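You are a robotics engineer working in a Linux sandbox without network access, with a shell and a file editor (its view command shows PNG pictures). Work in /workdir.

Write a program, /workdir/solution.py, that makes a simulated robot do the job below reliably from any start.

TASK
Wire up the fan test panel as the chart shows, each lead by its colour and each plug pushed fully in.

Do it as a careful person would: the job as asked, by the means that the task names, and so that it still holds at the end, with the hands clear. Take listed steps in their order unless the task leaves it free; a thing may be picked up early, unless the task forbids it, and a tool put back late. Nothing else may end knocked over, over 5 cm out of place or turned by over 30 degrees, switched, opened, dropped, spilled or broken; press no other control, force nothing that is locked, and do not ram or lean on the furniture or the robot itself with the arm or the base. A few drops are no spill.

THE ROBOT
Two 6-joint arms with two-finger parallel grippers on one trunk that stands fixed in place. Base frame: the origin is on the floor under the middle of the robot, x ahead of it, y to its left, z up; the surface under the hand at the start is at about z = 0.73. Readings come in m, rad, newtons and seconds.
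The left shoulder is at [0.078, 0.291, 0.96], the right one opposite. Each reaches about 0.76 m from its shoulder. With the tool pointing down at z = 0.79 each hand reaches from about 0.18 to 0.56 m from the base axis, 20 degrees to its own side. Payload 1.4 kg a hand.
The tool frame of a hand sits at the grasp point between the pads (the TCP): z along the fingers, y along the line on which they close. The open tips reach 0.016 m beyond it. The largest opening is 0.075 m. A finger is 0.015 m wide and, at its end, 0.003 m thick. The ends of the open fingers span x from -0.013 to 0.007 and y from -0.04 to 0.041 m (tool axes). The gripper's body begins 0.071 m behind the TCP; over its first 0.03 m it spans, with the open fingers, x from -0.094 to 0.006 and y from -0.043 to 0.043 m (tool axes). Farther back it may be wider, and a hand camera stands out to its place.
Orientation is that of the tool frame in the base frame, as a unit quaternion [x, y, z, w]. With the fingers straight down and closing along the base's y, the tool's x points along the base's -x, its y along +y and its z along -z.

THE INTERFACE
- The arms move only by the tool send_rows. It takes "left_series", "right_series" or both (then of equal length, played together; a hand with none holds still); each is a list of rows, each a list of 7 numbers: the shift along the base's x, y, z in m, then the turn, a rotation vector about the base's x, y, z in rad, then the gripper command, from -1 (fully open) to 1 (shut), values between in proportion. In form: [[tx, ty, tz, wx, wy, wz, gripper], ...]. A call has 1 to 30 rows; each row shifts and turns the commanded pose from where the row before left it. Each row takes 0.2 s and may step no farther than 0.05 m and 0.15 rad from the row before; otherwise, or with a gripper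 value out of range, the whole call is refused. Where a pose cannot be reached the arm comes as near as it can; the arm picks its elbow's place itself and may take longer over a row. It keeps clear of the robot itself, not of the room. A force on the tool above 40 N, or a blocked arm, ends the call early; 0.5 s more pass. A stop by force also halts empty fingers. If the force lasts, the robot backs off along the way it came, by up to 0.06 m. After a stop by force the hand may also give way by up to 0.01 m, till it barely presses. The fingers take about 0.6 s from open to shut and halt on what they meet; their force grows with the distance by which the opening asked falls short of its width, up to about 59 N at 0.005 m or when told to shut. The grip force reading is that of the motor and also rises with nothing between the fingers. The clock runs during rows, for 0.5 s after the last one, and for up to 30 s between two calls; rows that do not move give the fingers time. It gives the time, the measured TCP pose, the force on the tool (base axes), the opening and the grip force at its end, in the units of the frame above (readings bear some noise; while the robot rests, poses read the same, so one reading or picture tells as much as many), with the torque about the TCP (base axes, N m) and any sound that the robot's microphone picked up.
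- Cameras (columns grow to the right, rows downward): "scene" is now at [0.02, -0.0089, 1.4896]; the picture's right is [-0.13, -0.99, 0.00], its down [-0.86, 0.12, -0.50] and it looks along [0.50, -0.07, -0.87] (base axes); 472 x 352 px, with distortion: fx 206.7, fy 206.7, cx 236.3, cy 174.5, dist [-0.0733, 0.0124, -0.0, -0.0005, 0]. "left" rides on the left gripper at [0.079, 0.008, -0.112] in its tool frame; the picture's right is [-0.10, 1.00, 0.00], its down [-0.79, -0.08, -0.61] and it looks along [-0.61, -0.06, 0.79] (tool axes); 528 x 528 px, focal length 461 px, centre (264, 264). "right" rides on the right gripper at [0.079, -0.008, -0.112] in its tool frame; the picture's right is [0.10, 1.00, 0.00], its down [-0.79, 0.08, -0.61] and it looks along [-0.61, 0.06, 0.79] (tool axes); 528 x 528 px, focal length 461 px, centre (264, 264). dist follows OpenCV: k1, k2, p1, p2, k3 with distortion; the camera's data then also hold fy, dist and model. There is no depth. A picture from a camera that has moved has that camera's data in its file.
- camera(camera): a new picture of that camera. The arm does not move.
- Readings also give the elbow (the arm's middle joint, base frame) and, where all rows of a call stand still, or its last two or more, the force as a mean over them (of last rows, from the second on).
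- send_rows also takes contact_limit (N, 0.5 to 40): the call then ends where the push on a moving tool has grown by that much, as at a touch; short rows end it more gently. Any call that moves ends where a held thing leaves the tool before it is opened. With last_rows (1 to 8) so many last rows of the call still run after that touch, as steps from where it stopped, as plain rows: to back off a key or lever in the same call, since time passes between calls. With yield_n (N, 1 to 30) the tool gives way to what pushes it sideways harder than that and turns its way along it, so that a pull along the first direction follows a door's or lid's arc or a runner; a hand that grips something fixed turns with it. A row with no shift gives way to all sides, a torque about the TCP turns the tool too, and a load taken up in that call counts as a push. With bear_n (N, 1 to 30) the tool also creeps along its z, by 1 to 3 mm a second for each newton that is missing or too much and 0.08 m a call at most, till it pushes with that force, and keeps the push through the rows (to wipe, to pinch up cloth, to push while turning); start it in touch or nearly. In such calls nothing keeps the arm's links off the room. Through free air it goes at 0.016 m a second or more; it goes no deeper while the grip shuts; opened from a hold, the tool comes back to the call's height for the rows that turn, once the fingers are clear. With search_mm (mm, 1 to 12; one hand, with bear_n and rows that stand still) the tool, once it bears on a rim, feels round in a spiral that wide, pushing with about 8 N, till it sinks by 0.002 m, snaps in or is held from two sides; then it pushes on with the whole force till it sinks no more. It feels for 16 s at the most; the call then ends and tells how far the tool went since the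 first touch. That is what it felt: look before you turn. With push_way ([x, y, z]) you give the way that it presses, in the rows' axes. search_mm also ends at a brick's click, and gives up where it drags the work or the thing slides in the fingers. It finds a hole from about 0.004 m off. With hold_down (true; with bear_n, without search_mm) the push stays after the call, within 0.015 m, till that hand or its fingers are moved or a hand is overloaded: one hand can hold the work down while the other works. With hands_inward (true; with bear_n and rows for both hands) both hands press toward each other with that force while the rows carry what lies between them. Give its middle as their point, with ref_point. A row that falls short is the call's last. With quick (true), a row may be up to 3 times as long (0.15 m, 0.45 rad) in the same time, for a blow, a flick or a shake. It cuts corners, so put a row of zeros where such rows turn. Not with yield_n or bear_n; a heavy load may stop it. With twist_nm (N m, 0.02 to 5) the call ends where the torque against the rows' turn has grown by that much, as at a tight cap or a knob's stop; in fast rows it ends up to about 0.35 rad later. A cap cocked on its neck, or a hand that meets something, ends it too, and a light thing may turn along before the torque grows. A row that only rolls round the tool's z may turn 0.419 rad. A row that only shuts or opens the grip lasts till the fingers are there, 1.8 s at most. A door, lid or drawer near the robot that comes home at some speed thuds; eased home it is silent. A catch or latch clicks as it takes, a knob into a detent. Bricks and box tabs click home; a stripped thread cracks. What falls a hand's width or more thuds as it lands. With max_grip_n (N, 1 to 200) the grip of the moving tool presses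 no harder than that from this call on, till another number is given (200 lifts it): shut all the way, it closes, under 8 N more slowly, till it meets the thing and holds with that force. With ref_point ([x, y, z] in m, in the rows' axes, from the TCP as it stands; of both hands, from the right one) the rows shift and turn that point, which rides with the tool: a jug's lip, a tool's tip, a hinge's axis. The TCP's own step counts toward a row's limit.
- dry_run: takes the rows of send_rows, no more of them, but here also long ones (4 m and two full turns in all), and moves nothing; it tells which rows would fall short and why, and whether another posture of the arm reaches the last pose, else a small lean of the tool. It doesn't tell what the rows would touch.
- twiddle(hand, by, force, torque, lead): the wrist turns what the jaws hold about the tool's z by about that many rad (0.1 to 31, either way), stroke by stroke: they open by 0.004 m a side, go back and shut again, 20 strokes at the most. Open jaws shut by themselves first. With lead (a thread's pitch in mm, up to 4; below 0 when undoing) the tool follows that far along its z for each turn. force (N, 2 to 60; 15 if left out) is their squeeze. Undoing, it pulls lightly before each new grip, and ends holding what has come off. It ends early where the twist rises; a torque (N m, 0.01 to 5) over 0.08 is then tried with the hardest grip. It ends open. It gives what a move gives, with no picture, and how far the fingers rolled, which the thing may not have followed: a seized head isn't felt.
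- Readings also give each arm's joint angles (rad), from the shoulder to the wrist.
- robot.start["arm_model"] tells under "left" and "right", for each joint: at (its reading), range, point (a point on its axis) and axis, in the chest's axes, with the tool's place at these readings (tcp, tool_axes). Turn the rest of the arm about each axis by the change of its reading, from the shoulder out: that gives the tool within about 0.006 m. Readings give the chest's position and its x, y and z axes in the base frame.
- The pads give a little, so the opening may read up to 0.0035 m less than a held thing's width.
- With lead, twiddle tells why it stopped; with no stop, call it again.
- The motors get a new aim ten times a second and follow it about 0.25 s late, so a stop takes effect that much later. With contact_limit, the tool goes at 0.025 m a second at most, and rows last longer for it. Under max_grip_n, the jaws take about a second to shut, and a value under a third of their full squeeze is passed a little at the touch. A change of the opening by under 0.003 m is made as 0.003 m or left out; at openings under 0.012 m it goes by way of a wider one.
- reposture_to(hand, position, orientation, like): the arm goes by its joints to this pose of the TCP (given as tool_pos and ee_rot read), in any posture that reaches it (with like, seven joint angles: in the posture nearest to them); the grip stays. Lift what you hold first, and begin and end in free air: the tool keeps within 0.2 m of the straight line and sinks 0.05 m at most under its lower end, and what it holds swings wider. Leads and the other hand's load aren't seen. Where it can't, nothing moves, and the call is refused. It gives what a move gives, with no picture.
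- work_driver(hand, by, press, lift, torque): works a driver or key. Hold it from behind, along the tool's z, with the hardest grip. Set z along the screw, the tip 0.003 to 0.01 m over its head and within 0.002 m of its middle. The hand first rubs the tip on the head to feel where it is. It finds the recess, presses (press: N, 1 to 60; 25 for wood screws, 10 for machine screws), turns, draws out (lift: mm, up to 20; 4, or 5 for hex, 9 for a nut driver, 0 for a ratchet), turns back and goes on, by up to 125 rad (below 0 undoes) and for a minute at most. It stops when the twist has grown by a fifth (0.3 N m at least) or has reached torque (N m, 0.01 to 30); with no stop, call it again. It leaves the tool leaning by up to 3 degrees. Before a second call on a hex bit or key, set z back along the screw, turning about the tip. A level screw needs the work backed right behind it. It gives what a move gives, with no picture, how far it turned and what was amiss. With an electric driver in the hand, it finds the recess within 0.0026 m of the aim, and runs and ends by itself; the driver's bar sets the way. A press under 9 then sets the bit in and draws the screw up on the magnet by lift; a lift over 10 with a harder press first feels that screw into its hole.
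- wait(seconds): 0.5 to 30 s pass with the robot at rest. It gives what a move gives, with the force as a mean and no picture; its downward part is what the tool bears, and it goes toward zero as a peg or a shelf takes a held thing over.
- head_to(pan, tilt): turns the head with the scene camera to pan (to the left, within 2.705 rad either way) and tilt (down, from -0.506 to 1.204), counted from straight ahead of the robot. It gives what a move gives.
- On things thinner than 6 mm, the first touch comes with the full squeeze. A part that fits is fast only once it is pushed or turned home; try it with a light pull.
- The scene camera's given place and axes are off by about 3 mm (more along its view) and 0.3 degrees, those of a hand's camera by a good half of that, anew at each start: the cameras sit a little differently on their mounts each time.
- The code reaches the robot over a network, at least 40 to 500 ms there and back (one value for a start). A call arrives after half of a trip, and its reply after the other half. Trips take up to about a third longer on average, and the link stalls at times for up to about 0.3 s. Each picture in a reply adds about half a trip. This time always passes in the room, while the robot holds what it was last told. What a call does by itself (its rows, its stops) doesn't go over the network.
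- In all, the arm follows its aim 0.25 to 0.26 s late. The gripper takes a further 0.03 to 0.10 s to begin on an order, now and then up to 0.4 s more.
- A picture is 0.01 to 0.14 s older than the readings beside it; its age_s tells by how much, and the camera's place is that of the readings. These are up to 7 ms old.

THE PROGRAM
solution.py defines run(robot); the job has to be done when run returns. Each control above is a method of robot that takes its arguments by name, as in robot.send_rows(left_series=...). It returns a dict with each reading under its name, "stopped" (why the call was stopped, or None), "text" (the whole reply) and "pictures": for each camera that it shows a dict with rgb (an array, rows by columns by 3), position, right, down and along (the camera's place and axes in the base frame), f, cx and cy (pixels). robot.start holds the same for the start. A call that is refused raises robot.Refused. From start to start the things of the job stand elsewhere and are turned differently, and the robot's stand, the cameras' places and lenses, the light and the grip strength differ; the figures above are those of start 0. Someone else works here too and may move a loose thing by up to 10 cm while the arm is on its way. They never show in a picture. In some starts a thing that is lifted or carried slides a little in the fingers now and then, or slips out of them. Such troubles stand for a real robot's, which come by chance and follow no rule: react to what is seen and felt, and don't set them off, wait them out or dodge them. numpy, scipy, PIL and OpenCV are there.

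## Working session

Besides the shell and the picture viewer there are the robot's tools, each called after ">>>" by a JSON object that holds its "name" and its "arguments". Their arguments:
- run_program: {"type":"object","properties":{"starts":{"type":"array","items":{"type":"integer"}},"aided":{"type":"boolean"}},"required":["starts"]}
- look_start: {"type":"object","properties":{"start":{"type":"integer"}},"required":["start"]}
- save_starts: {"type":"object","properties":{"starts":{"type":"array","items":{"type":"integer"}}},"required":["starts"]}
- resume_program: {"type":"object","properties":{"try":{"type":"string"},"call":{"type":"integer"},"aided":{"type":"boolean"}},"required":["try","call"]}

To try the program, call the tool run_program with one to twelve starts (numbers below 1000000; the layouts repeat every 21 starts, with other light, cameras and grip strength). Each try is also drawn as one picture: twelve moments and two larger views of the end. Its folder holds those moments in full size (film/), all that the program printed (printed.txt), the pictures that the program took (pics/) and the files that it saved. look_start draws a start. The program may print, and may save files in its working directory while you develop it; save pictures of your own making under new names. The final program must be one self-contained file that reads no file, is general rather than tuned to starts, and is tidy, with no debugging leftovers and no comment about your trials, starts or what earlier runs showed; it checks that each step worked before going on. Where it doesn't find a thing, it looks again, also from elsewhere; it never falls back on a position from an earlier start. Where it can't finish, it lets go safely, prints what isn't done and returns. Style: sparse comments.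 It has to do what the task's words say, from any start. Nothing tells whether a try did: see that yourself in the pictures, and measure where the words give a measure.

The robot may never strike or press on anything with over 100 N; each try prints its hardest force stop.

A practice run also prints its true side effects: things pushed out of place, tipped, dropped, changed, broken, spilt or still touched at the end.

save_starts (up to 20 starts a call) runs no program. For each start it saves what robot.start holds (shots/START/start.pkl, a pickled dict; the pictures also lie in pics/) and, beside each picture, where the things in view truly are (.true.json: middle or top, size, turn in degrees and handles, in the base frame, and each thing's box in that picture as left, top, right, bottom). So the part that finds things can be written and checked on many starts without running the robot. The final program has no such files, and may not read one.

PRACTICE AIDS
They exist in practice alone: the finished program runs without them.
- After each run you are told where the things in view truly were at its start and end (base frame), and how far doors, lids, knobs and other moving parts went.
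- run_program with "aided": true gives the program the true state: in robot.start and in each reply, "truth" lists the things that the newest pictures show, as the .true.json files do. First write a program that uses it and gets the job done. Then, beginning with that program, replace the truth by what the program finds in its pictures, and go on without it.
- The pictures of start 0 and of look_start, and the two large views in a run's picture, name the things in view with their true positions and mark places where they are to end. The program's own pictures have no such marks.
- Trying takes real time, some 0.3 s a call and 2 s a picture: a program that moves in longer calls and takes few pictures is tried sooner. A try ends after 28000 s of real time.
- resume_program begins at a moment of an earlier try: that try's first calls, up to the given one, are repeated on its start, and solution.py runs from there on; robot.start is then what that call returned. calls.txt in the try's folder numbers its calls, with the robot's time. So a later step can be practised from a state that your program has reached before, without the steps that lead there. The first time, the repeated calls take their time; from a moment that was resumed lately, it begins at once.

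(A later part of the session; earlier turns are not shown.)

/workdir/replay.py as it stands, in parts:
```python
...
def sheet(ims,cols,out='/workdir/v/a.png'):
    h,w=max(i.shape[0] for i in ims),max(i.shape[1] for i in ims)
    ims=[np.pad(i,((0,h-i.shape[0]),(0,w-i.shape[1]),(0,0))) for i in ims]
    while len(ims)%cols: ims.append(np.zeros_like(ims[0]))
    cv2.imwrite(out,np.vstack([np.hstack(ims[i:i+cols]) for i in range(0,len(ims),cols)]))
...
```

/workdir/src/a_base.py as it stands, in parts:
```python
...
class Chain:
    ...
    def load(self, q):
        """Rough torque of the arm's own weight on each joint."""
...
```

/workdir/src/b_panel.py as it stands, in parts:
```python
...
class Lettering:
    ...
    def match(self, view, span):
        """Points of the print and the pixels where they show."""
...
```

>>> {"name": "run_program", "arguments": {"starts": [0,2,3,4,5,10], "aided": true}}

```text
start 0: the program ran to its end; ended at 393 s after 265 calls; force stops 2, the hardest at 40 N; side effects: none; picture: runs/008_start0/film.png
truly, at the start (base frame, m): yellow test lead middle [0.463, 0.369, 0.733]; yellow test plug middle [0.562, 0.457, 0.736], turned -59.0 degrees; yellow test plug middle [0.597, 0.399, 0.736], turned -59.0 degrees; red test lead middle [0.346, 0.304, 0.734]; red test plug middle [0.471, 0.32, 0.738], turned 105.0 degrees; red test plug middle [0.464, 0.263, 0.736], turned 65.0 degrees; green test lead middle [0.36, 0.2, 0.733]; green test plug middle [0.493, 0.172, 0.736], turned -112.0 degrees; green test plug middle [0.467, 0.123, 0.736], turned -112.0 degrees; black test lead middle [0.347, 0.0, 0.733]; black test plug middle [0.476, 0.041, 0.736], turned -87.0 degrees; black test plug middle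 [0.479, -0.027, 0.736], turned -87.0 degrees; white test lead middle [0.299, -0.183, 0.734]; white test plug middle [0.421, -0.092, 0.736], turned -62.0 degrees; white test plug middle [0.408, -0.162, 0.737], turned -56.0 degrees; blue test lead middle [0.265, -0.274, 0.734]
truly, at the end (base frame, m): yellow test lead middle [0.463, 0.369, 0.733]; yellow test plug middle [0.562, 0.457, 0.736], turned -59.0 degrees; yellow test plug middle [0.597, 0.399, 0.736], turned -59.0 degrees; red test lead middle [0.421, 0.243, 0.755]; red test plug middle [0.536, 0.305, 0.772], turned 90.0 degrees; red test plug middle [0.536, 0.195, 0.772], turned 90.0 degrees; green test lead middle [0.449, -0.014, 0.762]; green test plug middle [0.536, 0.075, 0.772], turned -90.0 degrees; black test lead middle [0.347, 0.0, 0.733]; black test plug middle [0.476, 0.041, 0.736], turned -87.0 degrees; black test plug middle [0.479, -0.027, 0.736], turned -87.0 degrees; white test lead middle [0.383, -0.092, 0.734]; white test plug middle [0.498, -0.185, 0.736], turned -112.0 degrees; blue test lead middle [0.317, -0.156, 0.734]; blue test plug middle [0.409, -0.217, 0.736], turned -155.0 degrees; blue test plug middle [0.405, -0.274, 0.736], turned -130.0 degrees
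Not done: N, 1, 2, COM, LOW, MID, AUX, RUN, A, B

start 2: the program ran to its end; ended at 807 s after 450 calls; force stops 2, the hardest at 40 N; side effects: none; picture: runs/008_start2/film.png
truly, at the start (base frame, m): yellow test lead middle [0.346, 0.46, 0.733]; yellow test plug middle [0.48, 0.452, 0.736], turned -108.0 degrees; yellow test plug middle [0.46, 0.387, 0.736], turned -108.0 degrees; red test lead middle [0.316, 0.264, 0.733]; red test plug middle [0.449, 0.288, 0.736], turned -94.0 degrees; red test plug middle [0.444, 0.22, 0.736], turned -94.0 degrees; green test lead middle [0.266, 0.125, 0.734]; green test plug middle [0.401, 0.137, 0.736], turned -100.0 degrees; green test plug middle [0.39, 0.07, 0.736], turned -102.0 degrees; black test lead middle [0.347, 0.082, 0.733]; black test plug middle [0.482, 0.069, 0.736], turned -110.0 degrees; black test plug middle [0.458, 0.006, 0.736], turned -110.0 degrees; white test lead middle [0.35, -0.074, 0.733]; white test plug middle [0.479, -0.033, 0.736], turned -87.0 degrees; white test plug middle [0.482, -0.101, 0.736], turned -87.0 degrees; blue test lead middle [0.3, -0.278, 0.733]
truly, at the end (base frame, m): yellow test lead middle [0.346, 0.46, 0.733]; yellow test plug middle [0.48, 0.452, 0.736], turned -108.0 degrees; yellow test plug middle [0.46, 0.387, 0.736], turned -108.0 degrees; red test lead middle [0.409, 0.247, 0.751]; red test plug middle [0.536, 0.305, 0.772], turned -90.0 degrees; red test plug middle [0.536, 0.195, 0.772], turned -90.0 degrees; green test lead middle [0.417, -0.037, 0.75]; green test plug middle [0.536, 0.075, 0.772], turned -90.0 degrees; green test plug middle [0.536, -0.115, 0.772], turned -90.0 degrees; black test lead middle [0.412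, -0.065, 0.744]; black test plug middle [0.536, -0.195, 0.772], turned -91.0 degrees; white test lead middle [0.385, -0.045, 0.74]; white test plug middle [0.536, -0.035, 0.772], turned -90.0 degrees; white test plug middle [0.482, -0.102, 0.736], turned -93.0 degrees; blue test lead middle [0.397, 0.024, 0.747]; blue test plug middle [0.536, 0.005, 0.772], turned -90.0 degrees
Not done: N, 1, 2, MID, AUX, A, B

start 3: the program ran to its end; ended at 643 s after 536 calls; force stops 6, the hardest at 46 N; side effects: none; picture: runs/008_start3/film.png
truly, at the start (base frame, m): yellow test lead middle [0.383, 0.489, 0.733]; yellow test plug middle [0.482, 0.547, 0.736], turned -52.0 degrees; yellow test plug middle [0.524, 0.494, 0.736], turned -52.0 degrees; red test lead middle [0.334, 0.416, 0.733]; red test plug middle [0.468, 0.433, 0.736], turned -97.0 degrees; red test plug middle [0.459, 0.366, 0.736], turned -97.0 degrees; green test lead middle [0.312, 0.274, 0.733]; green test plug middle [0.446, 0.288, 0.736], turned -99.0 degrees; green test plug middle [0.436, 0.221, 0.736], turned -99.0 degrees; black test lead middle [0.365, 0.157, 0.733]; black test plug middle [0.5, 0.167, 0.736], turned -100.0 degrees; black test plug middle [0.488, 0.1, 0.736], turned -100.0 degrees; white test lead middle [0.304, -0.026, 0.733]; white test plug middle [0.42, 0.042, 0.736], turned -74.0 degrees; white test plug middle [0.439, -0.023, 0.736], turned -74.0 degrees; blue test lead middle [0.294, -0.182, 0.735]
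truly, at the end (base frame, m): yellow test lead middle [0.42, 0.192, 0.753]; yellow test plug middle [0.536, 0.265, 0.772], turned -90.0 degrees; yellow test plug middle [0.536, 0.075, 0.772], turned -90.0 degrees; red test lead middle [0.409, 0.395, 0.749]; red test plug middle [0.536, 0.455, 0.772], turned -89.0 degrees; red test plug middle [0.536, 0.345, 0.772], turned -90.0 degrees; green test lead middle [0.444, 0.139, 0.754]; green test plug middle [0.536, 0.225, 0.772], turned -90.0 degrees; green test plug middle [0.536, 0.035, 0.772], turned -91.0 degrees; black test lead middle [0.381, 0.139, 0.733]; black test plug middle [0.513, 0.169, 0.736], turned -96.0 degrees; black test plug middle [0.509, 0.099, 0.736], turned -85.0 degrees; white test lead middle [0.41, 0.165, 0.746]; white test plug middle [0.536, 0.115, 0.772], turned -90.0 degrees; white test plug middle [0.499, 0.255, 0.738], turned -69.0 degrees; blue test lead middle [0.284, -0.167, 0.733]
Not done: N, 1, COM, AUX, RUN, A, B

start 4: the program ran to its end; ended at 605 s after 495 calls; force stops 4, the hardest at 40 N; side effects: none; picture: runs/008_start4/film.png
truly, at the start (base frame, m): yellow test lead middle [0.266, 0.446, 0.734]; yellow test plug middle [0.384, 0.38, 0.736], turned -103.0 degrees; red test lead middle [0.336, 0.348, 0.733]; red test plug middle [0.463, 0.309, 0.736], turned -123.0 degrees; red test plug middle [0.431, 0.248, 0.736], turned -123.0 degrees; green test lead middle [0.343, 0.19, 0.733]; green test plug middle [0.478, 0.193, 0.736], turned -103.0 degrees; green test plug middle [0.462, 0.127, 0.736], turned -103.0 degrees; black test lead middle [0.339, 0.081, 0.733]; black test plug middle [0.473, 0.063, 0.736], turned -112.0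 degrees; black test plug middle [0.447, 0.0, 0.736], turned -112.0 degrees; white test lead middle [0.314, -0.094, 0.734]; white test plug middle [0.433, -0.046, 0.736], turned -85.0 degrees; white test plug middle [0.453, -0.106, 0.737], turned -86.0 degrees; blue test lead middle [0.328, -0.132, 0.733]; blue test plug middle [0.459, -0.171, 0.736], turned -123.0 degrees
truly, at the end (base frame, m): yellow test lead middle [0.425, 0.078, 0.763]; yellow test plug middle [0.536, -0.024, 0.772], turned -91.0 degrees; yellow test plug middle [0.536, 0.165, 0.772], turned -90.0 degrees; red test lead middle [0.409, 0.298, 0.751]; red test plug middle [0.536, 0.355, 0.772], turned -90.0 degrees; red test plug middle [0.536, 0.245, 0.772], turned -90.0 degrees; green test lead middle [0.449, 0.032, 0.754]; green test plug middle [0.536, 0.125, 0.772], turned -90.0 degrees; green test plug middle [0.536, -0.065, 0.772], turned -90.0 degrees; black test lead middle [0.417, -0.06, 0.744]; black test plug middle [0.536, -0.145, 0.772], turned -91.0 degrees; black test plug middle [0.495, -0.049, 0.736], turned -67.0 degrees; white test lead middle [0.417, 0.08, 0.75]; white test plug middle [0.523, -0.006, 0.736], turned 93.0 degrees; white test plug middle [0.536, 0.205, 0.772], turned -90.0 degrees; blue test lead middle [0.439, 0.185, 0.763]
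Not done: LOW, B

start 5: the program ran to its end; ended at 662 s after 412 calls; force stops 7, the hardest at 40 N; side effects: none; picture: runs/008_start5/film.png
truly, at the start (base frame, m): yellow test lead middle [0.259, 0.522, 0.733]; yellow test plug middle [0.393, 0.536, 0.736], turned -98.0 degrees; yellow test plug middle [0.383, 0.469, 0.736], turned -98.0 degrees; red test lead middle [0.238, 0.308, 0.732]; red test plug middle [0.372, 0.33, 0.736], turned -95.0 degrees; red test plug middle [0.363, 0.263, 0.736], turned -95.0 degrees; green test lead middle [0.346, 0.338, 0.733]; green test plug middle [0.476, 0.372, 0.736], turned -90.0 degrees; green test plug middle [0.477, 0.304, 0.736], turned -90.0 degrees; black test lead middle [0.337, 0.198, 0.733]; black test plug middle [0.47, 0.219, 0.736], turned -96.0 degrees; black test plug middle [0.464, 0.151, 0.736], turned -96.0 degrees; white test lead middle [0.339, -0.019, 0.733]; white test plug middle [0.433, 0.082, 0.736], turned -55.0 degrees; white test plug middle [0.463, 0.02, 0.736], turned -56.0 degrees; blue test lead middle [0.292, -0.109, 0.734]
truly, at the end (base frame, m): yellow test lead middle [0.259, 0.524, 0.733]; yellow test plug middle [0.393, 0.536, 0.736], turned -98.0 degrees; yellow test plug middle [0.385, 0.489, 0.736], turned -89.0 degrees; red test lead middle [0.45, 0.329, 0.755]; red test plug middle [0.536, 0.454, 0.772], turned -89.0 degrees; red test plug middle [0.534, 0.345, 0.772], turned -90.0 degrees; green test lead middle [0.461, 0.16, 0.76]; green test plug middle [0.536, 0.035, 0.772], turned -91.0 degrees; green test plug middle [0.536, 0.225, 0.772], turned -89.0 degrees; black test lead middle [0.345, 0.133, 0.733]; black test plug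 middle [0.465, 0.144, 0.737], turned -95.0 degrees; black test plug middle [0.474, 0.165, 0.736], turned -68.0 degrees; white test lead middle [0.411, 0.217, 0.749]; white test plug middle [0.536, 0.305, 0.772], turned -90.0 degrees; white test plug middle [0.523, 0.101, 0.737], turned -96.0 degrees; blue test lead middle [0.292, -0.107, 0.733]
Not done: N, IN, 2, COM, LOW, MID, RUN, B

start 10: the program ran to its end; ended at 706 s after 470 calls; force stops 3, the hardest at 40 N; side effects: none; picture: runs/008_start10/film.png
truly, at the start (base frame, m): yellow test lead middle [0.308, 0.44, 0.733]; yellow test plug middle [0.443, 0.441, 0.736], turned -104.0 degrees; yellow test plug middle [0.426, 0.375, 0.736], turned -104.0 degrees; red test lead middle [0.317, 0.209, 0.733]; red test plug middle [0.403, 0.313, 0.736], turned -54.0 degrees; red test plug middle [0.442, 0.258, 0.736], turned -54.0 degrees; green test lead middle [0.292, 0.136, 0.734]; green test plug middle [0.419, 0.183, 0.737], turned -82.0 degrees; green test plug middle [0.426, 0.116, 0.736], turned -85.0 degrees; black test lead middle [0.275, -0.049, 0.734]; black test plug middle [0.385, -0.001, 0.736], turned -93.0 degrees; black test plug middle [0.423, -0.071, 0.736], turned -86.0 degrees; white test lead middle [0.254, -0.065, 0.733]; white test plug middle [0.386, -0.037, 0.736], turned -92.0 degrees; white test plug middle [0.383, -0.105, 0.736], turned -92.0 degrees; blue test lead middle [0.275, -0.162, 0.733]
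truly, at the end (base frame, m): yellow test lead middle [0.384, 0.07, 0.756]; yellow test plug middle [0.486, -0.025, 0.772], turned -91.0 degrees; yellow test plug middle [0.486, 0.165, 0.772], turned -90.0 degrees; red test lead middle [0.359, 0.296, 0.75]; red test plug middle [0.486, 0.355, 0.772], turned -90.0 degrees; red test plug middle [0.486, 0.245, 0.772], turned -90.0 degrees; green test lead middle [0.419, -0.02, 0.775]; green test plug middle [0.486, 0.125, 0.772], turned -90.0 degrees; green test plug middle [0.486, -0.065, 0.772], turned -90.0 degrees; black test lead middle [0.35, 0.023, 0.735]; black test plug middle [0.398, -0.115, 0.736], turned 37.0 degrees; black test plug middle [0.302, -0.043, 0.737], turned -62.0 degrees; white test lead middle [0.389, 0.102, 0.75]; white test plug middle [0.486, 0.015, 0.772], turned -91.0 degrees; white test plug middle [0.486, 0.205, 0.772], turned -89.0 degrees; blue test lead middle [0.394, 0.182, 0.759]
Not done: RUN, B
```

```bash
cd /workdir; for s in 0 2 3 4 5 10; do echo == $s; grep -E 'PLAN|SETBACK|RESULT|REFUSED|Trace' runs/008_start$s/notes.txt | cut -c1-150; done
```

```text
== 0
PLAN red IN [-74.27 257.82   6.83] -25.135
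RESULT IN True 0.000
PLAN red L [-68.47 329.57   5.95] 53.311
RESULT L True 0.000
PLAN green HIGH [-68.9  119.05   5.04] -19.463
PLAN green HIGH [ -73.02 -128.71    4.24] -18.482
RESULT HIGH True -0.001
PLAN green 3 [-47.07 176.14   5.57] 47.490
RESULT 3 True -0.002
PLAN white LOW [-117.15  -86.27    4.81] 27.054
SETBACK white stopped in front of the socket
PLAN white LOW [-87.66 -56.32   7.26] 2.219
RESULT LOW False None
PLAN white 1 [ -70.36 -171.14    3.2 ] -18.665
SETBACK white the plug is not where it was seen
PLAN white 1 [-205.98 -126.61    6.75] 163.759
SETBACK white no hand gets at the plug
SETBACK white no free way for the hand
SETBACK black no free way for the hand
SETBACK black no free way for the hand
SETBACK black no free way for the hand
SETBACK black no free way for the hand
SETBACK black no free way for the hand
SETBACK blue no free way for the hand
SETBACK blue no free way for the hand
SETBACK blue no free way for the hand
SETBACK blue no free way for the hand
SETBACK blue no free way for the hand
SETBACK orange no free way for the hand
SETBACK orange no free way for the hand
SETBACK orange no free way for the hand
SETBACK orange no free way for the hand
SETBACK orange no free way for the hand
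PLAN yellow 2 [ 57.28 407.07   7.07] 31.365
SETBACK yellow no hand gets at the plug
PLAN yellow 2 [ 57.03 407.47   7.1 ] 31.746
SETBACK yellow no hand gets at the plug
PLAN yellow 2 [ 57.19 406.83   7.  ] 31.395
SETBACK yellow no hand gets at the plug
PLAN yellow 2 [ 57.21 406.9    7.02] 31.554
SETBACK yellow no hand gets at the plug
PLAN yellow 2 [ 57.19 406.92   6.92] 31.157
SETBACK yellow no hand gets at the plug
== 2
PLAN red IN [-92.69 219.51   5.72] -4.327
RESULT IN True -0.000
PLAN red L [-86.45 290.18   5.81] 3.342
RESULT L True -0.000
PLAN green HIGH [-146.5    67.18    6.37] -11.932
RESULT HIGH True -0.001
PLAN green 3 [-168.17  141.19    5.76] 42.934
RESULT 3 True -0.002
PLAN white LOW [-56.88 -32.36   6.03] 3.109
RESULT LOW True 0.001
PLAN white 1 [-73.53  -6.07   6.31] -177.911
SETBACK white no hand gets at the plug
PLAN white 1 [ -48.97 -101.23    0.01] 7.114
SETBACK white the plug is not where it was seen
PLAN white 1 [-32.35  90.     4.81] 4.680
SETBACK white no hand gets at the plug
PLAN white 1 [-30.87  89.32   5.73] 3.495
SETBACK white no hand gets at the plug
PLAN black RUN [-35.82  67.97   8.8 ] -0.170
SETBACK black the plug is not where it was seen
PLAN black RUN [-88.28  38.71   4.89] 2.184
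SETBACK black the plug is not where it was seen
PLAN black RUN [-39.16   7.9    6.75] 15.884
RESULT RUN True -0.001
PLAN black B [  1.78 342.03   6.63] 80.770
SETBACK black no hand gets at the plug
PLAN black B [  26.03 -563.1     5.99] 2.581
SETBACK black the plug is not where it was seen
PLAN blue COM [-132.99 -198.2     5.95] 29.360
RESULT COM True 0.000
PLAN blue N [ -97.72 -270.49    5.79] -44.504
PLAN blue N [-160.86   57.7     6.61] 98.636
SETBACK blue the plug is not where it was seen
PLAN blue N [-171.04  179.56    5.97] 89.619
SETBACK blue the grip reads 0.0 mm
PLAN blue N [-171.2   179.78    6.13] 89.827
SETBACK blue the grip reads 0.0 mm
PLAN blue N [-171.25  179.7     6.23] 89.588
SETBACK blue the grip reads 0.0 mm
PLAN orange AUX [-187.99 -312.22    6.66] 11.568
SETBACK orange the grip reads 0.0 mm
PLAN orange AUX [-187.81 -311.95    6.67] 11.407
SETBACK orange the grip reads 0.0 mm
PLAN orange AUX [-187.72 -312.18    6.44] 11.416
SETBACK orange the grip reads 0.0 mm
PLAN orange AUX [-187.64 -311.86    6.36] 11.428
SETBACK orange the grip reads 0.0 mm
PLAN orange AUX [-187.57 -312.02    6.82] 11.410
SETBACK orange the grip reads 0.0 mm
PLAN yellow 2 [-57.48 448.15   8.13] -18.020
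SETBACK yellow the grip reads 0.0 mm
PLAN yellow 2 [-86.22 457.58   8.46] 161.990
SETBACK yellow no hand gets at the plug
PLAN yellow 2 [-76.96 384.44   6.34] -18.367
SETBACK yellow the grip reads 0.0 mm
PLAN yellow 2 [-78.06 383.76   8.04] -17.925
SETBACK yellow the grip reads 0.0 mm
PLAN yellow 2 [-78.34 383.8    8.26] -17.719
SETBACK yellow the grip reads 0.0 mm
== 3
PLAN red L [-69.21 281.37   7.28] -6.954
RESULT L True -0.001
PLAN red IN [-77.31 213.95   5.38] -7.044
RESULT IN True -0.001
PLAN green HIGH [-100.06   69.25    5.7 ] -8.161
RESULT HIGH True -0.001
PLAN green 3 [-107.63  134.49    4.4 ] 50.081
RESULT 3 True -0.002
PLAN white LOW [-117.16 -104.18    8.36] 15.934
RESULT LOW True 0.002
PLAN white 1 [ -95.24 -178.46    6.96] -22.009
SETBACK white the pin did not find the socket
SETBACK in recovery a pose is out of reach
PLAN white 1 [-57.79 134.7    6.97] 52.137
RESULT 1 False None
PLAN black RUN [ 24.89 350.29   6.63] 174.325
SETBACK black no hand gets at the plug
PLAN black RUN [-22.54  15.66   4.36] -7.383
SETBACK black the plug is not where it was seen
PLAN black RUN [-22.38  15.85   4.36] -7.466
SETBACK black the plug is not where it was seen
PLAN black RUN [-22.4   15.89   4.11] -7.381
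SETBACK black the grip reads 0.0 mm
PLAN black RUN [-22.64  17.85   5.17] -6.333
SETBACK black the grip reads 0.0 mm
PLAN blue COM [-155.45 -218.49    4.99] 41.819
SETBACK blue the grip reads 0.0 mm
PLAN blue COM [-151.53 -223.18    5.19] 36.769
SETBACK blue the grip reads 1.4 mm
PLAN blue COM [-165.38 -207.66    6.03] 39.218
SETBACK blue the grip reads 1.4 mm
PLAN blue COM [-191.15 -179.21    5.46] 55.111
SETBACK blue the grip reads 0.0 mm
PLAN blue COM [-191.77 -178.52    5.12] 55.501
SETBACK blue the grip reads 0.0 mm
PLAN orange AUX [ -58.2  -193.81    6.84] 25.107
SETBACK orange the grip reads 0.0 mm
PLAN orange AUX [ -59.62 -190.61    6.85] 23.583
SETBACK orange the grip reads 0.0 mm
PLAN orange AUX [ -60.31 -189.19    6.89] 24.194
SETBACK orange the grip reads 0.0 mm
PLAN orange AUX [ -61.46 -186.25    6.5 ] 24.884
SETBACK orange the grip reads 0.0 mm
PLAN orange AUX [ -61.97 -185.63    6.55] 25.539
SETBACK orange the grip reads 0.0 mm
PLAN yellow 2 [-18.   352.76   8.41] 37.182
SETBACK yellow no hand gets at the plug
PLAN yellow 2 [-204.02  291.73    6.6 ] -174.261
SETBACK yellow no hand gets at the plug
PLAN yellow 2 [-173.15  293.08    8.76] 6.543
SETBACK yellow stopped in row 5 (left hand): the force on the tool passed its limit at 46 N (the readings are from after the stop); the commanded pose
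PLAN yellow 2 [-60.22 399.89   8.57] 14.560
RESULT 2 True 0.001
PLAN yellow MID [-177.59  287.26    6.49] 9.090
RESULT MID True 0.002
== 4
PLAN red L [-75.1  251.89   4.98] -32.212
RESULT L True -0.001
PLAN red IN [-107.43  191.32    5.57] -31.522
RESULT IN True -0.000
PLAN green HIGH [-74.88  73.95   6.62] -13.045
RESULT HIGH True -0.001
PLAN green 3 [-58.36 146.97   5.41] 39.352
RESULT 3 True -0.001
PLAN white LOW [-103.82  -94.34    6.65] 4.988
RESULT LOW False None
PLAN white 1 [ -75.85 -165.54    6.32] -25.113
SETBACK white the pin did not find the socket
PLAN white 1 [-103.09  162.75    7.03] 66.339
RESULT 1 True 0.001
PLAN black RUN [-63.65   8.1    4.84] -22.173
RESULT RUN True -0.001
PLAN black B [-210.27  -65.29    6.73] 108.506
SETBACK black the plug is not where it was seen
PLAN black B [-51.21 -85.2    4.97] 25.911
SETBACK black the grip reads 0.0 mm
PLAN black B [-42.84 -92.41   5.11] 23.299
SETBACK black the grip reads 0.0 mm
PLAN black B [-42.29 -92.73   5.17] 23.402
SETBACK black the grip reads 0.0 mm
PLAN blue COM [ -79.89 -228.55    5.95] -32.275
RESULT COM True -0.000
PLAN blue N [-119.88 -287.74    5.4 ] -58.279
RESULT N True -0.001
PLAN orange AUX [-111.07 -343.51    5.6 ] -15.310
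RESULT AUX True -0.000
PLAN orange A [-132.86 -415.73    6.27] -55.350
RESULT A True -0.000
PLAN yellow 2 [-153.37  328.2     7.59] -19.993
RESULT 2 True 0.001
PLAN yellow MID [-139.24  405.8     6.2 ] 57.488
RESULT MID True 0.001
== 5
PLAN red L [-163.88  179.69    4.71] -4.501
RESULT L True -0.001
PLAN red IN [-176.06  105.54    4.83] -26.460
RESULT IN False 0.000
PLAN green 3 [-48.4  152.82   5.96] -4.798
RESULT 3 True -0.003
PLAN green HIGH [-44.26 223.07   4.61] 12.960
RESULT HIGH True -0.002
PLAN white 1 [-106.23  -59.86    8.05] 35.114
RESULT 1 True 0.002
PLAN white LOW [ -71.91 -133.92    6.24] -53.078
SETBACK white the grip reads 0.0 mm
PLAN white LOW [ -85.42 -133.51    7.16] -61.921
RESULT LOW False None
PLAN black RUN [-73.11   0.29   6.87] -6.161
SETBACK black the grip reads 0.0 mm
PLAN black RUN [-65.5   67.56   4.39] -6.268
SETBACK black stopped in front of the socket
PLAN black RUN [-63.7   20.4    4.44] 22.433
SETBACK black the plug is not where it was seen
PLAN black RUN [-71.13  -7.72   5.12] -5.018
SETBACK black the plug is not where it was seen
PLAN black RUN [-62.7   20.48   4.36] 22.155
SETBACK black the plug is not where it was seen
PLAN blue COM [-116.64 -221.37    5.15] -2.855
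SETBACK blue the grip reads 0.0 mm
PLAN blue COM [-116.47 -221.45    5.7 ] -3.083
SETBACK blue the grip reads 0.0 mm
PLAN blue COM [-116.62 -221.48    5.92] -3.054
SETBACK blue the grip reads 0.0 mm
PLAN blue COM [-116.41 -221.4     5.84] -3.060
SETBACK blue the grip reads 0.0 mm
PLAN blue COM [-116.47 -221.29    5.66] -2.934
SETBACK blue the grip reads 0.0 mm
PLAN orange AUX [-138.   -334.35    4.8 ] -5.187
RESULT AUX True 0.001
PLAN orange A [-145.52 -408.61    4.11] -56.302
RESULT A True 0.001
PLAN yellow 2 [-156.86  318.1     7.84] -8.600
SETBACK yellow the grip reads 0.0 mm
PLAN yellow 2 [-156.74  323.4     7.7 ] -5.020
SETBACK yellow the grip reads 0.0 mm
PLAN yellow 2 [-155.7   327.46    8.07] -3.530
SETBACK yellow the grip reads 0.0 mm
PLAN yellow 2 [-155.31  331.46    8.  ] -1.727
SETBACK yellow the grip reads 0.0 mm
PLAN yellow 2 [-155.11  336.48    8.01] 0.256
SETBACK yellow the grip reads 0.0 mm
== 10
PLAN red L [-85.58 271.25   4.59] 35.437
RESULT L True -0.001
PLAN red IN [-41.19 209.67   6.11] 2.718
RESULT IN True -0.001
PLAN green HIGH [-60.35  67.52   4.81] 5.613
RESULT HIGH True -0.001
PLAN green 3 [-69.82 141.27   5.53] 39.956
RESULT 3 True -0.002
PLAN white LOW [-100.32  -86.94    6.23] -2.061
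RESULT LOW True 0.001
PLAN white 1 [-101.88 -154.46    7.28] 3.856
RESULT 1 True 0.001
PLAN black B [   5.66 -190.31    6.76] 77.170
SETBACK black no hand gets at the plug
PLAN black B [-84.21 -99.03   5.9 ] -42.022
SETBACK black the plug is not where it was seen
PLAN black RUN [-89.89 -41.44   6.12] 0.225
SETBACK black the pin did not find the socket
PLAN black RUN [ -87.7  -177.      6.03] -36.073
SETBACK black the plug is not where it was seen
PLAN black B [-180.46 -192.19    5.64] -105.685
SETBACK black the plug is not where it was seen
PLAN blue COM [ -79.16 -215.89    6.3 ] -6.494
RESULT COM True -0.000
PLAN blue N [ -84.55 -262.02    6.4 ] -33.456
RESULT N True -0.001
PLAN orange A [  56.46 -387.55    6.24] 5.883
RESULT A True 0.000
PLAN orange AUX [  61.49 -460.84    5.66] -8.566
RESULT AUX True 0.001
PLAN yellow 2 [-61.32 322.63   8.25] -13.932
RESULT 2 True 0.002
PLAN yellow MID [-55.36 388.1    5.55] 44.125
RESULT MID True 0.001
```

```bash
cd /workdir && cat > ends.py <<'EOF'
import sys,glob,cv2,os
from replay import sheet
ims=[]
for d in sys.argv[1:]:
    f=sorted(glob.glob(f'runs/{d}/pics/*_scene.png'),key=lambda f:int(os.path.basename(f).split('_')[0]))[-1]
    im=cv2.resize(cv2.imread(f)[135:285,70:400],None,fx=2.5,fy=2.5,interpolation=cv2.INTER_CUBIC); cv2.putText(im,d,(5,18),0,.6,(0,255,255),2); ims.append(im)
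sheet(ims,2)
EOF
python3 ends.py 008_start{0,2,3,4,5,10}; grep -n -A60 'PLAN blue N \[-160' runs/008_start2/notes.txt | grep -v '^[0-9]*-   #.*camera' | cut -c1-210
```

```text
936:PLAN blue N [-160.86   57.7     6.61] 98.636
937-   #317 send_rows t=577.4 
938-      left at [-280.59  444.45  331.91] lag [ -79.1    28.31  143.95  -40.43   62.01 -105.47] F [-4.3 -4.7 -5.4] w 74.500 
939-   #318 send_rows t=581.2 
940-      right at [-189.72   59.91  168.91] lag [  32.43  109.06 -113.16   38.11  -15.85   27.17] F [-3.8 -4.3 -1. ] w 74.900 
942-right look [ 0.59 -0.32 -0.93 -0.18 -0.1   0.05] at [-188.79   59.09  164.56]
943-   #320 send_rows t=586.2 
944-      right at [-148.79    5.12   57.32] lag [ 55.88  66.11 -25.35 -40.    23.55  35.91] F [0.7 0.6 1.8] w 26.600 
946-right look None at [-148.11    4.93   57.4 ]
947-SETBACK blue the plug is not where it was seen
948-   #322 send_rows t=588.2 
949-      right at [-141.95  -14.71  105.24] lag [ 53.34  26.95 -14.11 -49.03  23.02  43.52] F [ 0.1  1.4 -2.3] w 26.600 
950-   #323 send_rows t=592.0 
951-      right at [-305.5  -492.58  307.83] lag [ 39.85 -46.1  117.04 -40.12  13.58  37.62] F [-4.   3.6 -5.3] w 26.600 
952-   #324 send_rows t=594.9 
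953-      left at [-180.24  135.01  183.81] lag [-51.34  27.01 143.3  -50.03 -74.29 -61.46] F [-4.   2.8 -2.9] w 74.500 
955-left look [-0.19 -0.87 -0.09  0.09  0.01  0.04] at [-179.4   133.91  183.58]
956-  candidate [-171.14  164.56    5.8 ] 89.619 1.000
957-  candidate [-148.77  -23.66    6.18] -87.324 0.300
958-  candidate [-208.75   18.91    6.2 ] 176.944 0.290
959-  candidate [-136.21   17.92    5.97] 0.696 0.257
960-  candidate [-174.96   91.88    6.05] -94.184 0.188
961-PLAN blue N [-171.04  179.56    5.97] 89.619
962-   #326 send_rows t=600.1 
963-      left at [-276.1   441.83  332.93] lag [ -96.88   32.6   126.03  -27.53   57.86 -123.55] F [-1.  -0.4 -0.8] w 74.500 
964-   #327 send_rows t=603.9 
965-      right at [-189.44   57.92  169.82] lag [  36.27  113.39 -117.41   35.67  -13.98   27.44] F [3.5 3.7 1.5] w 74.900 
967-right look [ 0.65 -0.44 -1.89 -0.28  0.01  0.05] at [-188.36   57.4   167.9 ]
968-   #329 send_rows t=608.7 
969-      right at [-165.12  126.02   61.14] lag [  39.5   110.64 -109.63   21.39   22.07   21.31] F [-1.9 -1.2  2.4] w 26.300 
971-right look None at [-164.8   125.18   59.71]
972-hover 1.000 [-2.62  5.28  2.73] -1.201
973-   #331 send_rows t=611.1 
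974-      right at [-165.79  131.09   36.68] lag [  44.58  110.04 -112.41   26.09   28.84   25.58] F [0.4 0.8 2. ] w 26.300 
975-down [  8.76 -21.76  19.68]
977-right look None at [-165.31  130.44   36.62]
978-   #333 send_rows t=613.1 
979-      right at [-166.15  130.42   35.39] lag [  44.82  110.49 -118.96   32.06   28.56   25.76] F [-0.9  0.4  2.1] w 0.000 
980-SETBACK blue the grip reads 0.0 mm
981-   #334 send_rows t=614.6 
982-      right at [-161.98  105.59   42.2 ] lag [ 43.63  63.31 -93.26  11.79  25.24  18.8 ] F [ 5.3  4.6 -2.3] w 24.100 
983-   #335 send_rows t=616.4 
984-      right at [-180.16  105.86   99.77] lag [  53.69   67.75 -100.85   15.4    40.94   34.33] F [-0.2 -0.1 -2.5] w 24.100 
985-   #336 send_rows t=620.6 
986-      right at [-307.   -495.45  308.  ] lag [ 50.24 -47.87 119.71 -39.64  11.89  40.61] F [-2.5  2.1 -1.3] w 24.100 
987-   #337 send_rows t=623.3 
988-      left at [-168.9   148.01  183.59] lag [-52.94  26.65 142.06 -48.98 -70.16 -67.57] F [-4.2  1.8 -0.3] w 74.500 
990-left look [-0.4   0.09  0.21  0.02 -0.02  0.04] at [-168.02  147.63  183.65]
991-  candidate [-171.25  164.78    5.69] 89.827 1.000
992-  candidate [-180.25   11.78    5.95] -172.378 0.538
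993-  candidate [-139.34   17.55    5.94] -0.063 0.241
994-  candidate [-21.36 -23.09   6.48] -20.920 0.222
995-  candidate [-177.47  100.46    5.98] -99.360 0.151
996-PLAN blue N [-171.2   179.78    6.13] 89.827
```

View /workdir/v/a.png

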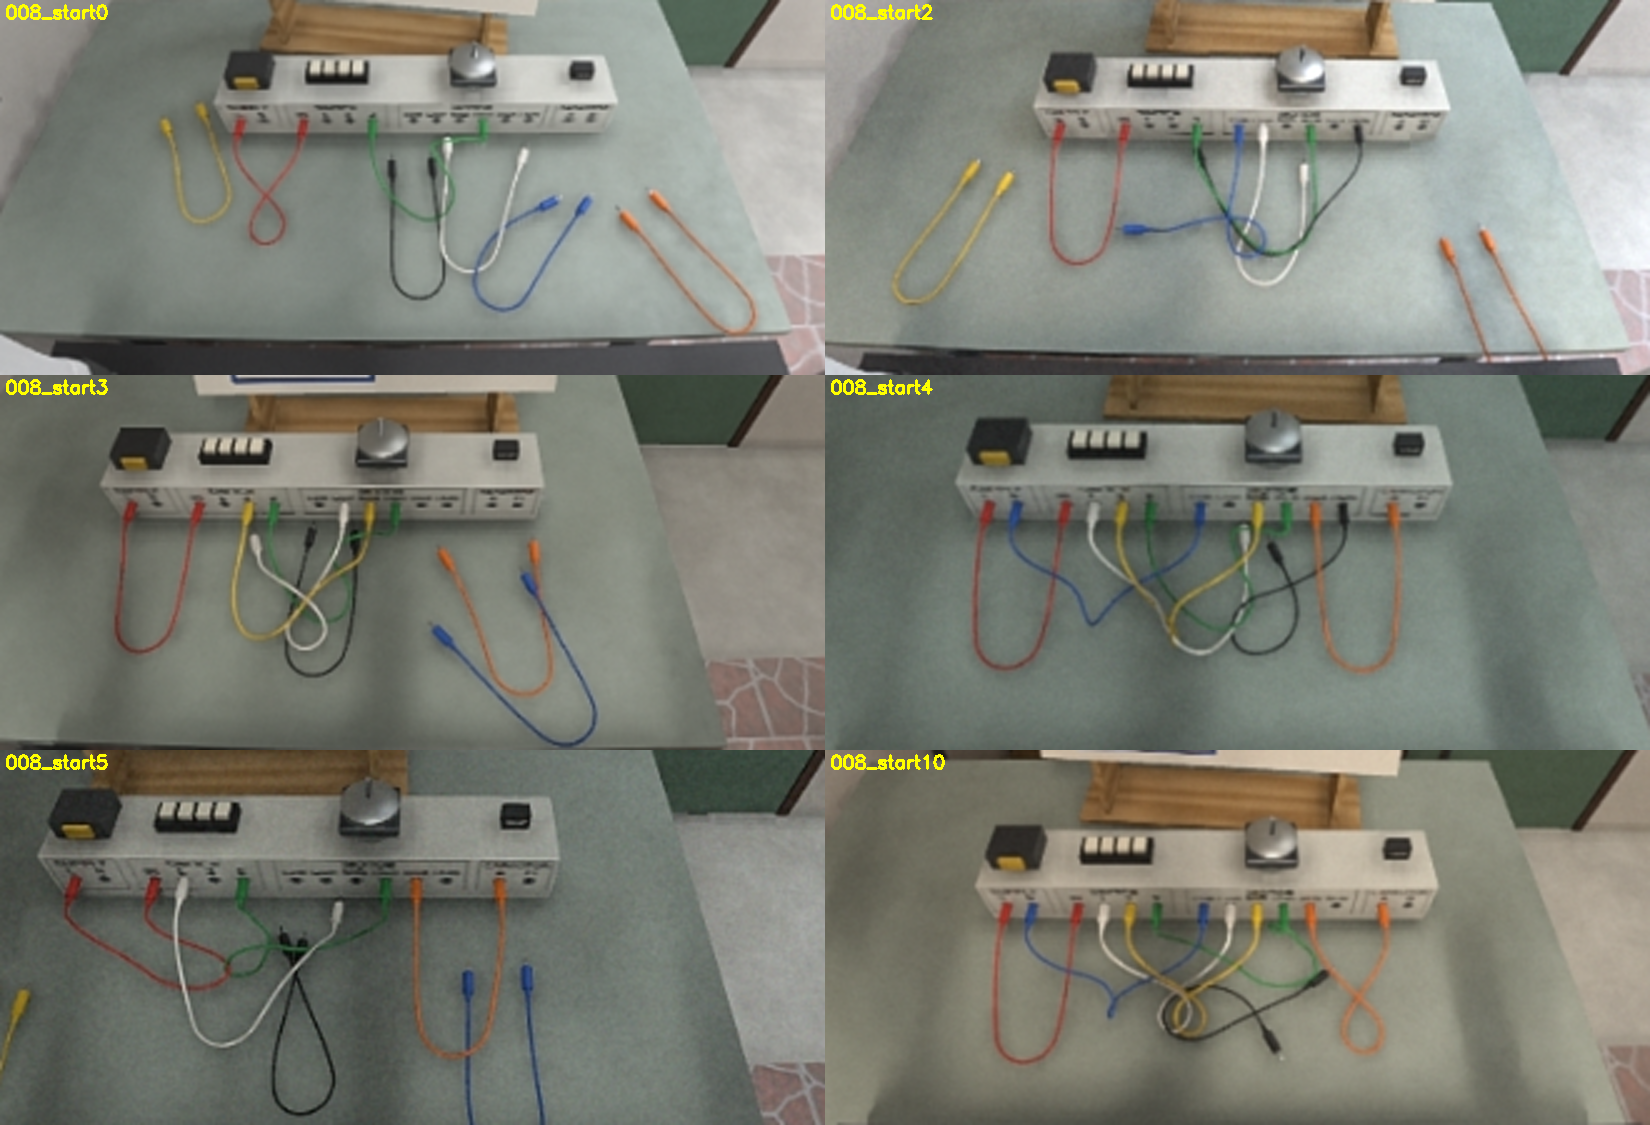

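```bash
cd /workdir && cat > g21.py <<'EOF'
import pickle,re,collections
for s in (0,2,3,4,5,10):
    st,log=pickle.load(open(f'runs/008_start{s}/log.pkl','rb'))
    print('==',s)
    for i,(n,k,r) in enumerate(log):
        if n!='send_rows' or isinstance(r,str): 
            if isinstance(r,str): print(i+1,r)
            continue
        extra=[l for l in r['text'].split('\n') if not re.match(r'(time|left_|right_|chest|head pan|heard|stops so|(left|right) joints allow|truth|\{)',l)]
        if extra and 'blocked' not in extra[0]: print(i+1,list(k),len(list(k.values())[0]),[e[:330] for e in extra], 'STOP' if r['stopped'] else '')
EOF
python3 g21.py | cut -c1-420 | head -70
```

```text
== 0
37 ['left_series'] 19 ['stopped in row 11 (left hand): the force on the tool passed its limit at 40 N (the readings are from after the stop); the commanded pose is now the measured one'] STOP
60 ['left_series'] 22 ['stopped in row 12 (left hand): the force on the tool passed its limit at 40 N (the readings are from after the stop); the commanded pose is now the measured one'] STOP
234 ['right_series'] 7 ["right hand out of reach, approached as far as the arm can: row 5 (row 5: the arm would meet the robot's body; short by 0.011 m and 0.0 rad)"] 
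236 ['right_series'] 6 ['right hand out of reach, approached as far as the arm can: row 6 (row 6: joint 4 at its end (1 is at the shoulder); short by 0.027 m and 0.0 rad)'] 
237 ['left_series'] 7 ["left hand out of reach, approached as far as the arm can: row 5 (row 5: the arm would meet the robot's body; short by 0.006 m and 0.0 rad)"] 
239 ['left_series'] 6 ['left hand out of reach, approached as far as the arm can: row 6 (row 6: joint 4 at its end (1 is at the shoulder); short by 0.021 m and 0.0 rad)'] 
243 ['right_series'] 11 ["right hand out of reach, approached as far as the arm can: row 1 (row 1: the arm would meet the robot's body; short by 0.022 m and 0.0 rad)"] 
245 ['right_series'] 11 ['right hand out of reach, approached as far as the arm can: row 9 (row 9: joint 4 at its end (1 is at the shoulder); short by 0.023 m and 0.0 rad)'] 
== 2
102 ['left_series'] 25 ['stopped in row 11 (left hand): the force on the tool passed its limit at 40 N (the readings are from after the stop); the commanded pose is now the measured one'] STOP
129 ['left_series'] 14 ['stopped in row 6 (left hand): the force on the tool passed its limit at 40 N (the readings are from after the stop); the commanded pose is now the measured one'] STOP
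133 ['left_series'] 13 ["left hand out of reach, approached as far as the arm can: row 10 (row 10: the arm would meet the robot's body; short by 0.008 m and 0.017 rad)"] 
150 ['left_series'] 7 ['left hand out of reach, approached as far as the arm can: row 6 (row 6: joint 4 at its end (1 is at the shoulder); short by 0.031 m and 0.0 rad)'] 
162 ['left_series'] 18 ['left hand out of reach, approached as far as the arm can: row 15 (row 15: the arm is stretched; short by 0.041 m and 0.035 rad)'] 
164 ['left_series'] 15 ['left hand out of reach, approached as far as the arm can: row 15 (row 15: joint 4 at its end (1 is at the shoulder); short by 0.043 m and 0.035 rad)'] 
184 ['left_series'] 6 ["left hand out of reach, approached as far as the arm can: row 5 (row 5: the arm would meet the robot's body; short by 0.012 m and 0.0 rad)"] 
186 ['left_series'] 5 ['left hand out of reach, approached as far as the arm can: row 5 (row 5: joint 4 at its end (1 is at the shoulder); short by 0.009 m and 0.0 rad)'] 
197 ['left_series'] 6 ["left hand out of reach, approached as far as the arm can: row 5 (row 5: the arm would meet the robot's body; short by 0.008 m and 0.0 rad)"] 
199 ['left_series'] 5 ['left hand out of reach, approached as far as the arm can: row 5 (row 5: joint 4 at its end (1 is at the shoulder); short by 0.007 m and 0.0 rad)'] 
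230 ['left_series'] 6 ["left hand out of reach, approached as far as the arm can: row 5 (row 5: the arm would meet the robot's body; short by 0.009 m and 0.0 rad)"] 
232 ['left_series'] 5 ['left hand out of reach, approached as far as the arm can: row 5 (row 5: joint 4 at its end (1 is at the shoulder); short by 0.008 m and 0.0 rad)'] 
242 ['left_series'] 6 ["left hand out of reach, approached as far as the arm can: row 5 (row 5: the arm would meet the robot's body; short by 0.01 m and 0.0 rad)"] 
244 ['left_series'] 5 ['left hand out of reach, approached as far as the arm can: row 5 (row 5: joint 4 at its end (1 is at the shoulder); short by 0.006 m and 0.0 rad)'] 
258 ['left_series'] 6 ["left hand out of reach, approached as far as the arm can: row 5 (row 5: the arm would meet the robot's body; short by 0.004 m and 0.0 rad)"] 
307 ['right_series'] 7 ["right hand out of reach, approached as far as the arm can: row 6 (row 6: the arm would meet the robot's body; short by 0.032 m and 0.017 rad)"] 
309 ['right_series'] 6 ['right hand out of reach, approached as far as the arm can: row 6 (row 6: joint 4 at its end (1 is at the shoulder); short by 0.009 m and 0.0 rad)'] 
313 ['left_series'] 6 ['left hand out of reach, approached as far as the arm can: row 4 (row 4: joint 4 at its end (1 is at the shoulder); short by 0.016 m and 0.017 rad)'] 
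317 ['left_series'] 12 ['left hand out of reach, approached as far as the arm can: row 12 (row 12: joint 4 at its end (1 is at the shoulder); short by 0.032 m and 0.0 rad)'] 
409 ['right_series'] 6 ['right hand out of reach, approached as far as the arm can: row 6 (row 6: joint 4 at its end (1 is at the shoulder); short by 0.004 m and 0.017 rad)'] 
== 3
134 ['left_series'] 19 ['stopped in row 10 (left hand): the force on the tool passed its limit at 40 N (the readings are from after the stop); the commanded pose is now the measured one'] STOP
286 ['right_series'] 7 ["right hand out of reach, approached as far as the arm can: row 5 (row 5: the arm would meet the robot's body; short by 0.011 m and 0.0 rad)"] 
288 ['right_series'] 6 ['right hand out of reach, approached as far as the arm can: row 6 (row 6: joint 4 at its end (1 is at the shoulder); short by 0.03 m and 0.0 rad)'] 
314 ['left_series'] 20 ['stopped in row 9 (left hand): the force on the tool passed its limit at 40 N (the readings are from after the stop); the commanded pose is now the measured one'] STOP
315 ['left_series'] 15 ['stopped in row 9 (left hand): the force on the tool passed its limit at 40 N (the readings are from after the stop); the commanded pose is now the measured one'] STOP
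373 ['left_series'] 5 ['left hand out of reach, approached as far as the arm can: row 2 (row 2: joint 4 at its end (1 is at the shoulder); short by 0.008 m and 0.0 rad)'] 
381 ['left_series'] 3 ["left hand out of reach, approached as far as the arm can: row 1 (row 1: the arm can't take that pose from this posture; short by 0.013 m and 0.052 rad)"] 
382 ['left_series'] 5 ["left hand out of reach, approached as far as the arm can: row 2 (row 2: the arm can't take that pose from this posture; short by 0.007 m and 0.0 rad)"] 
390 ['left_series'] 3 ["left hand out of reach, approached as far as the arm can: row 1 (row 1: the arm can't take that pose from this posture; short by 0.009 m and 0.017 rad)"] 
391 ['left_series'] 5 ["left hand out of reach, approached as far as the arm can: row 2 (row 2: the arm can't take that pose from this posture; short by 0.007 m and 0.0 rad)"] 
477 ['left_series'] 8 ['stopped in row 5 (left hand): the force on the tool passed its limit at 46 N (the readings are from after the stop); the commanded pose is now the measured one'] STOP
503 ['left_series'] 23 ['stopped in row 11 (left hand): the force on the tool passed its limit at 40 N (the readings are from after the stop); the commanded pose is now the measured one'] STOP
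530 ['left_series'] 19 ['stopped in row 12 (left hand): the force on the tool passed its limit at 40 N (the readings are from after the stop); the commanded pose is now the measured one'] STOP
== 4
103 ['left_series'] 19 ['stopped in row 11 (left hand): the force on the tool passed its limit at 40 N (the readings are from after the stop); the commanded pose is now the measured one'] STOP
143 ['right_series'] 13 ['stopped in row 8 (right hand): the force on the tool passed its limit at 40 N (the readings are from after the stop); the commanded pose is now the measured one'] STOP
426 ['right_series'] 19 ['stopped in row 11 (right hand): the force on the tool passed its limit at 40 N (the readings are from after the stop); the commanded pose is now the measured one'] STOP
489 ['left_series'] 14 ['stopped in row 6 (left hand): the force on the tool passed its limit at 40 N (the readings are from after the stop); the commanded pose is now the measured one'] STOP
== 5
207 ['left_series'] 17 ['stopped in row 7 (left hand): the force on the tool passed its limit at 40 N (the readings are from after the stop); the commanded pose is now the measured one'] STOP
208 ['left_series'] 21 ['stopped in row 9 (left hand): the force on the tool passed its limit at 40 N (the readings are from after the stop); the commanded pose is now the measured one'] STOP
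209 ['left_series'] 21 ['stopped in row 9 (left hand): the force on the tool passed its limit at 40 N (the readings are from after the stop); the commanded pose is now the measured one'] STOP
247 ['left_series'] 9 ["left hand out of reach, approached as far as the arm can: row 8 (row 8: the arm would meet the robot's body; short by 0.008 m and 0.0 rad)"] 
336 ['right_series'] 17 ['stopped in row 7 (right hand): the force on the tool passed its limit at 40 N (the readings are from after the stop); the commanded pose is now the measured one'] STOP
337 ['right_series'] 17 ['stopped in row 7 (right hand): the force on the tool passed its limit at 40 N (the readings are from after the stop); the commanded pose is now the measured one'] STOP
338 ['right_series'] 20 ['stopped in row 7 (right hand): the force on the tool passed its limit at 40 N (the readings are from after the stop); the commanded pose is now the measured one'] STOP
359 ['right_series'] 19 ['stopped in row 11 (right hand): the force on the tool passed its limit at 40 N (the readings are from after the stop); the commanded pose is now the measured one'] STOP
== 10
114 ['left_series'] 19 ['stopped in row 11 (left hand): the force on the tool passed its limit at 40 N (the readings are from after the stop); the commanded pose is now the measured one'] STOP
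380 ['right_series'] 19 ['stopped in row 11 (right hand): the force on the tool passed its limit at 40 N (the readings are from after the stop); the commanded pose is now the measured one'] STOP
464 ['left_series'] 17 ['stopped in row 7 (left hand): the force on the tool passed its limit at 40 N (the readings are from after the stop); the commanded pose is now the measured one'] STOP
```

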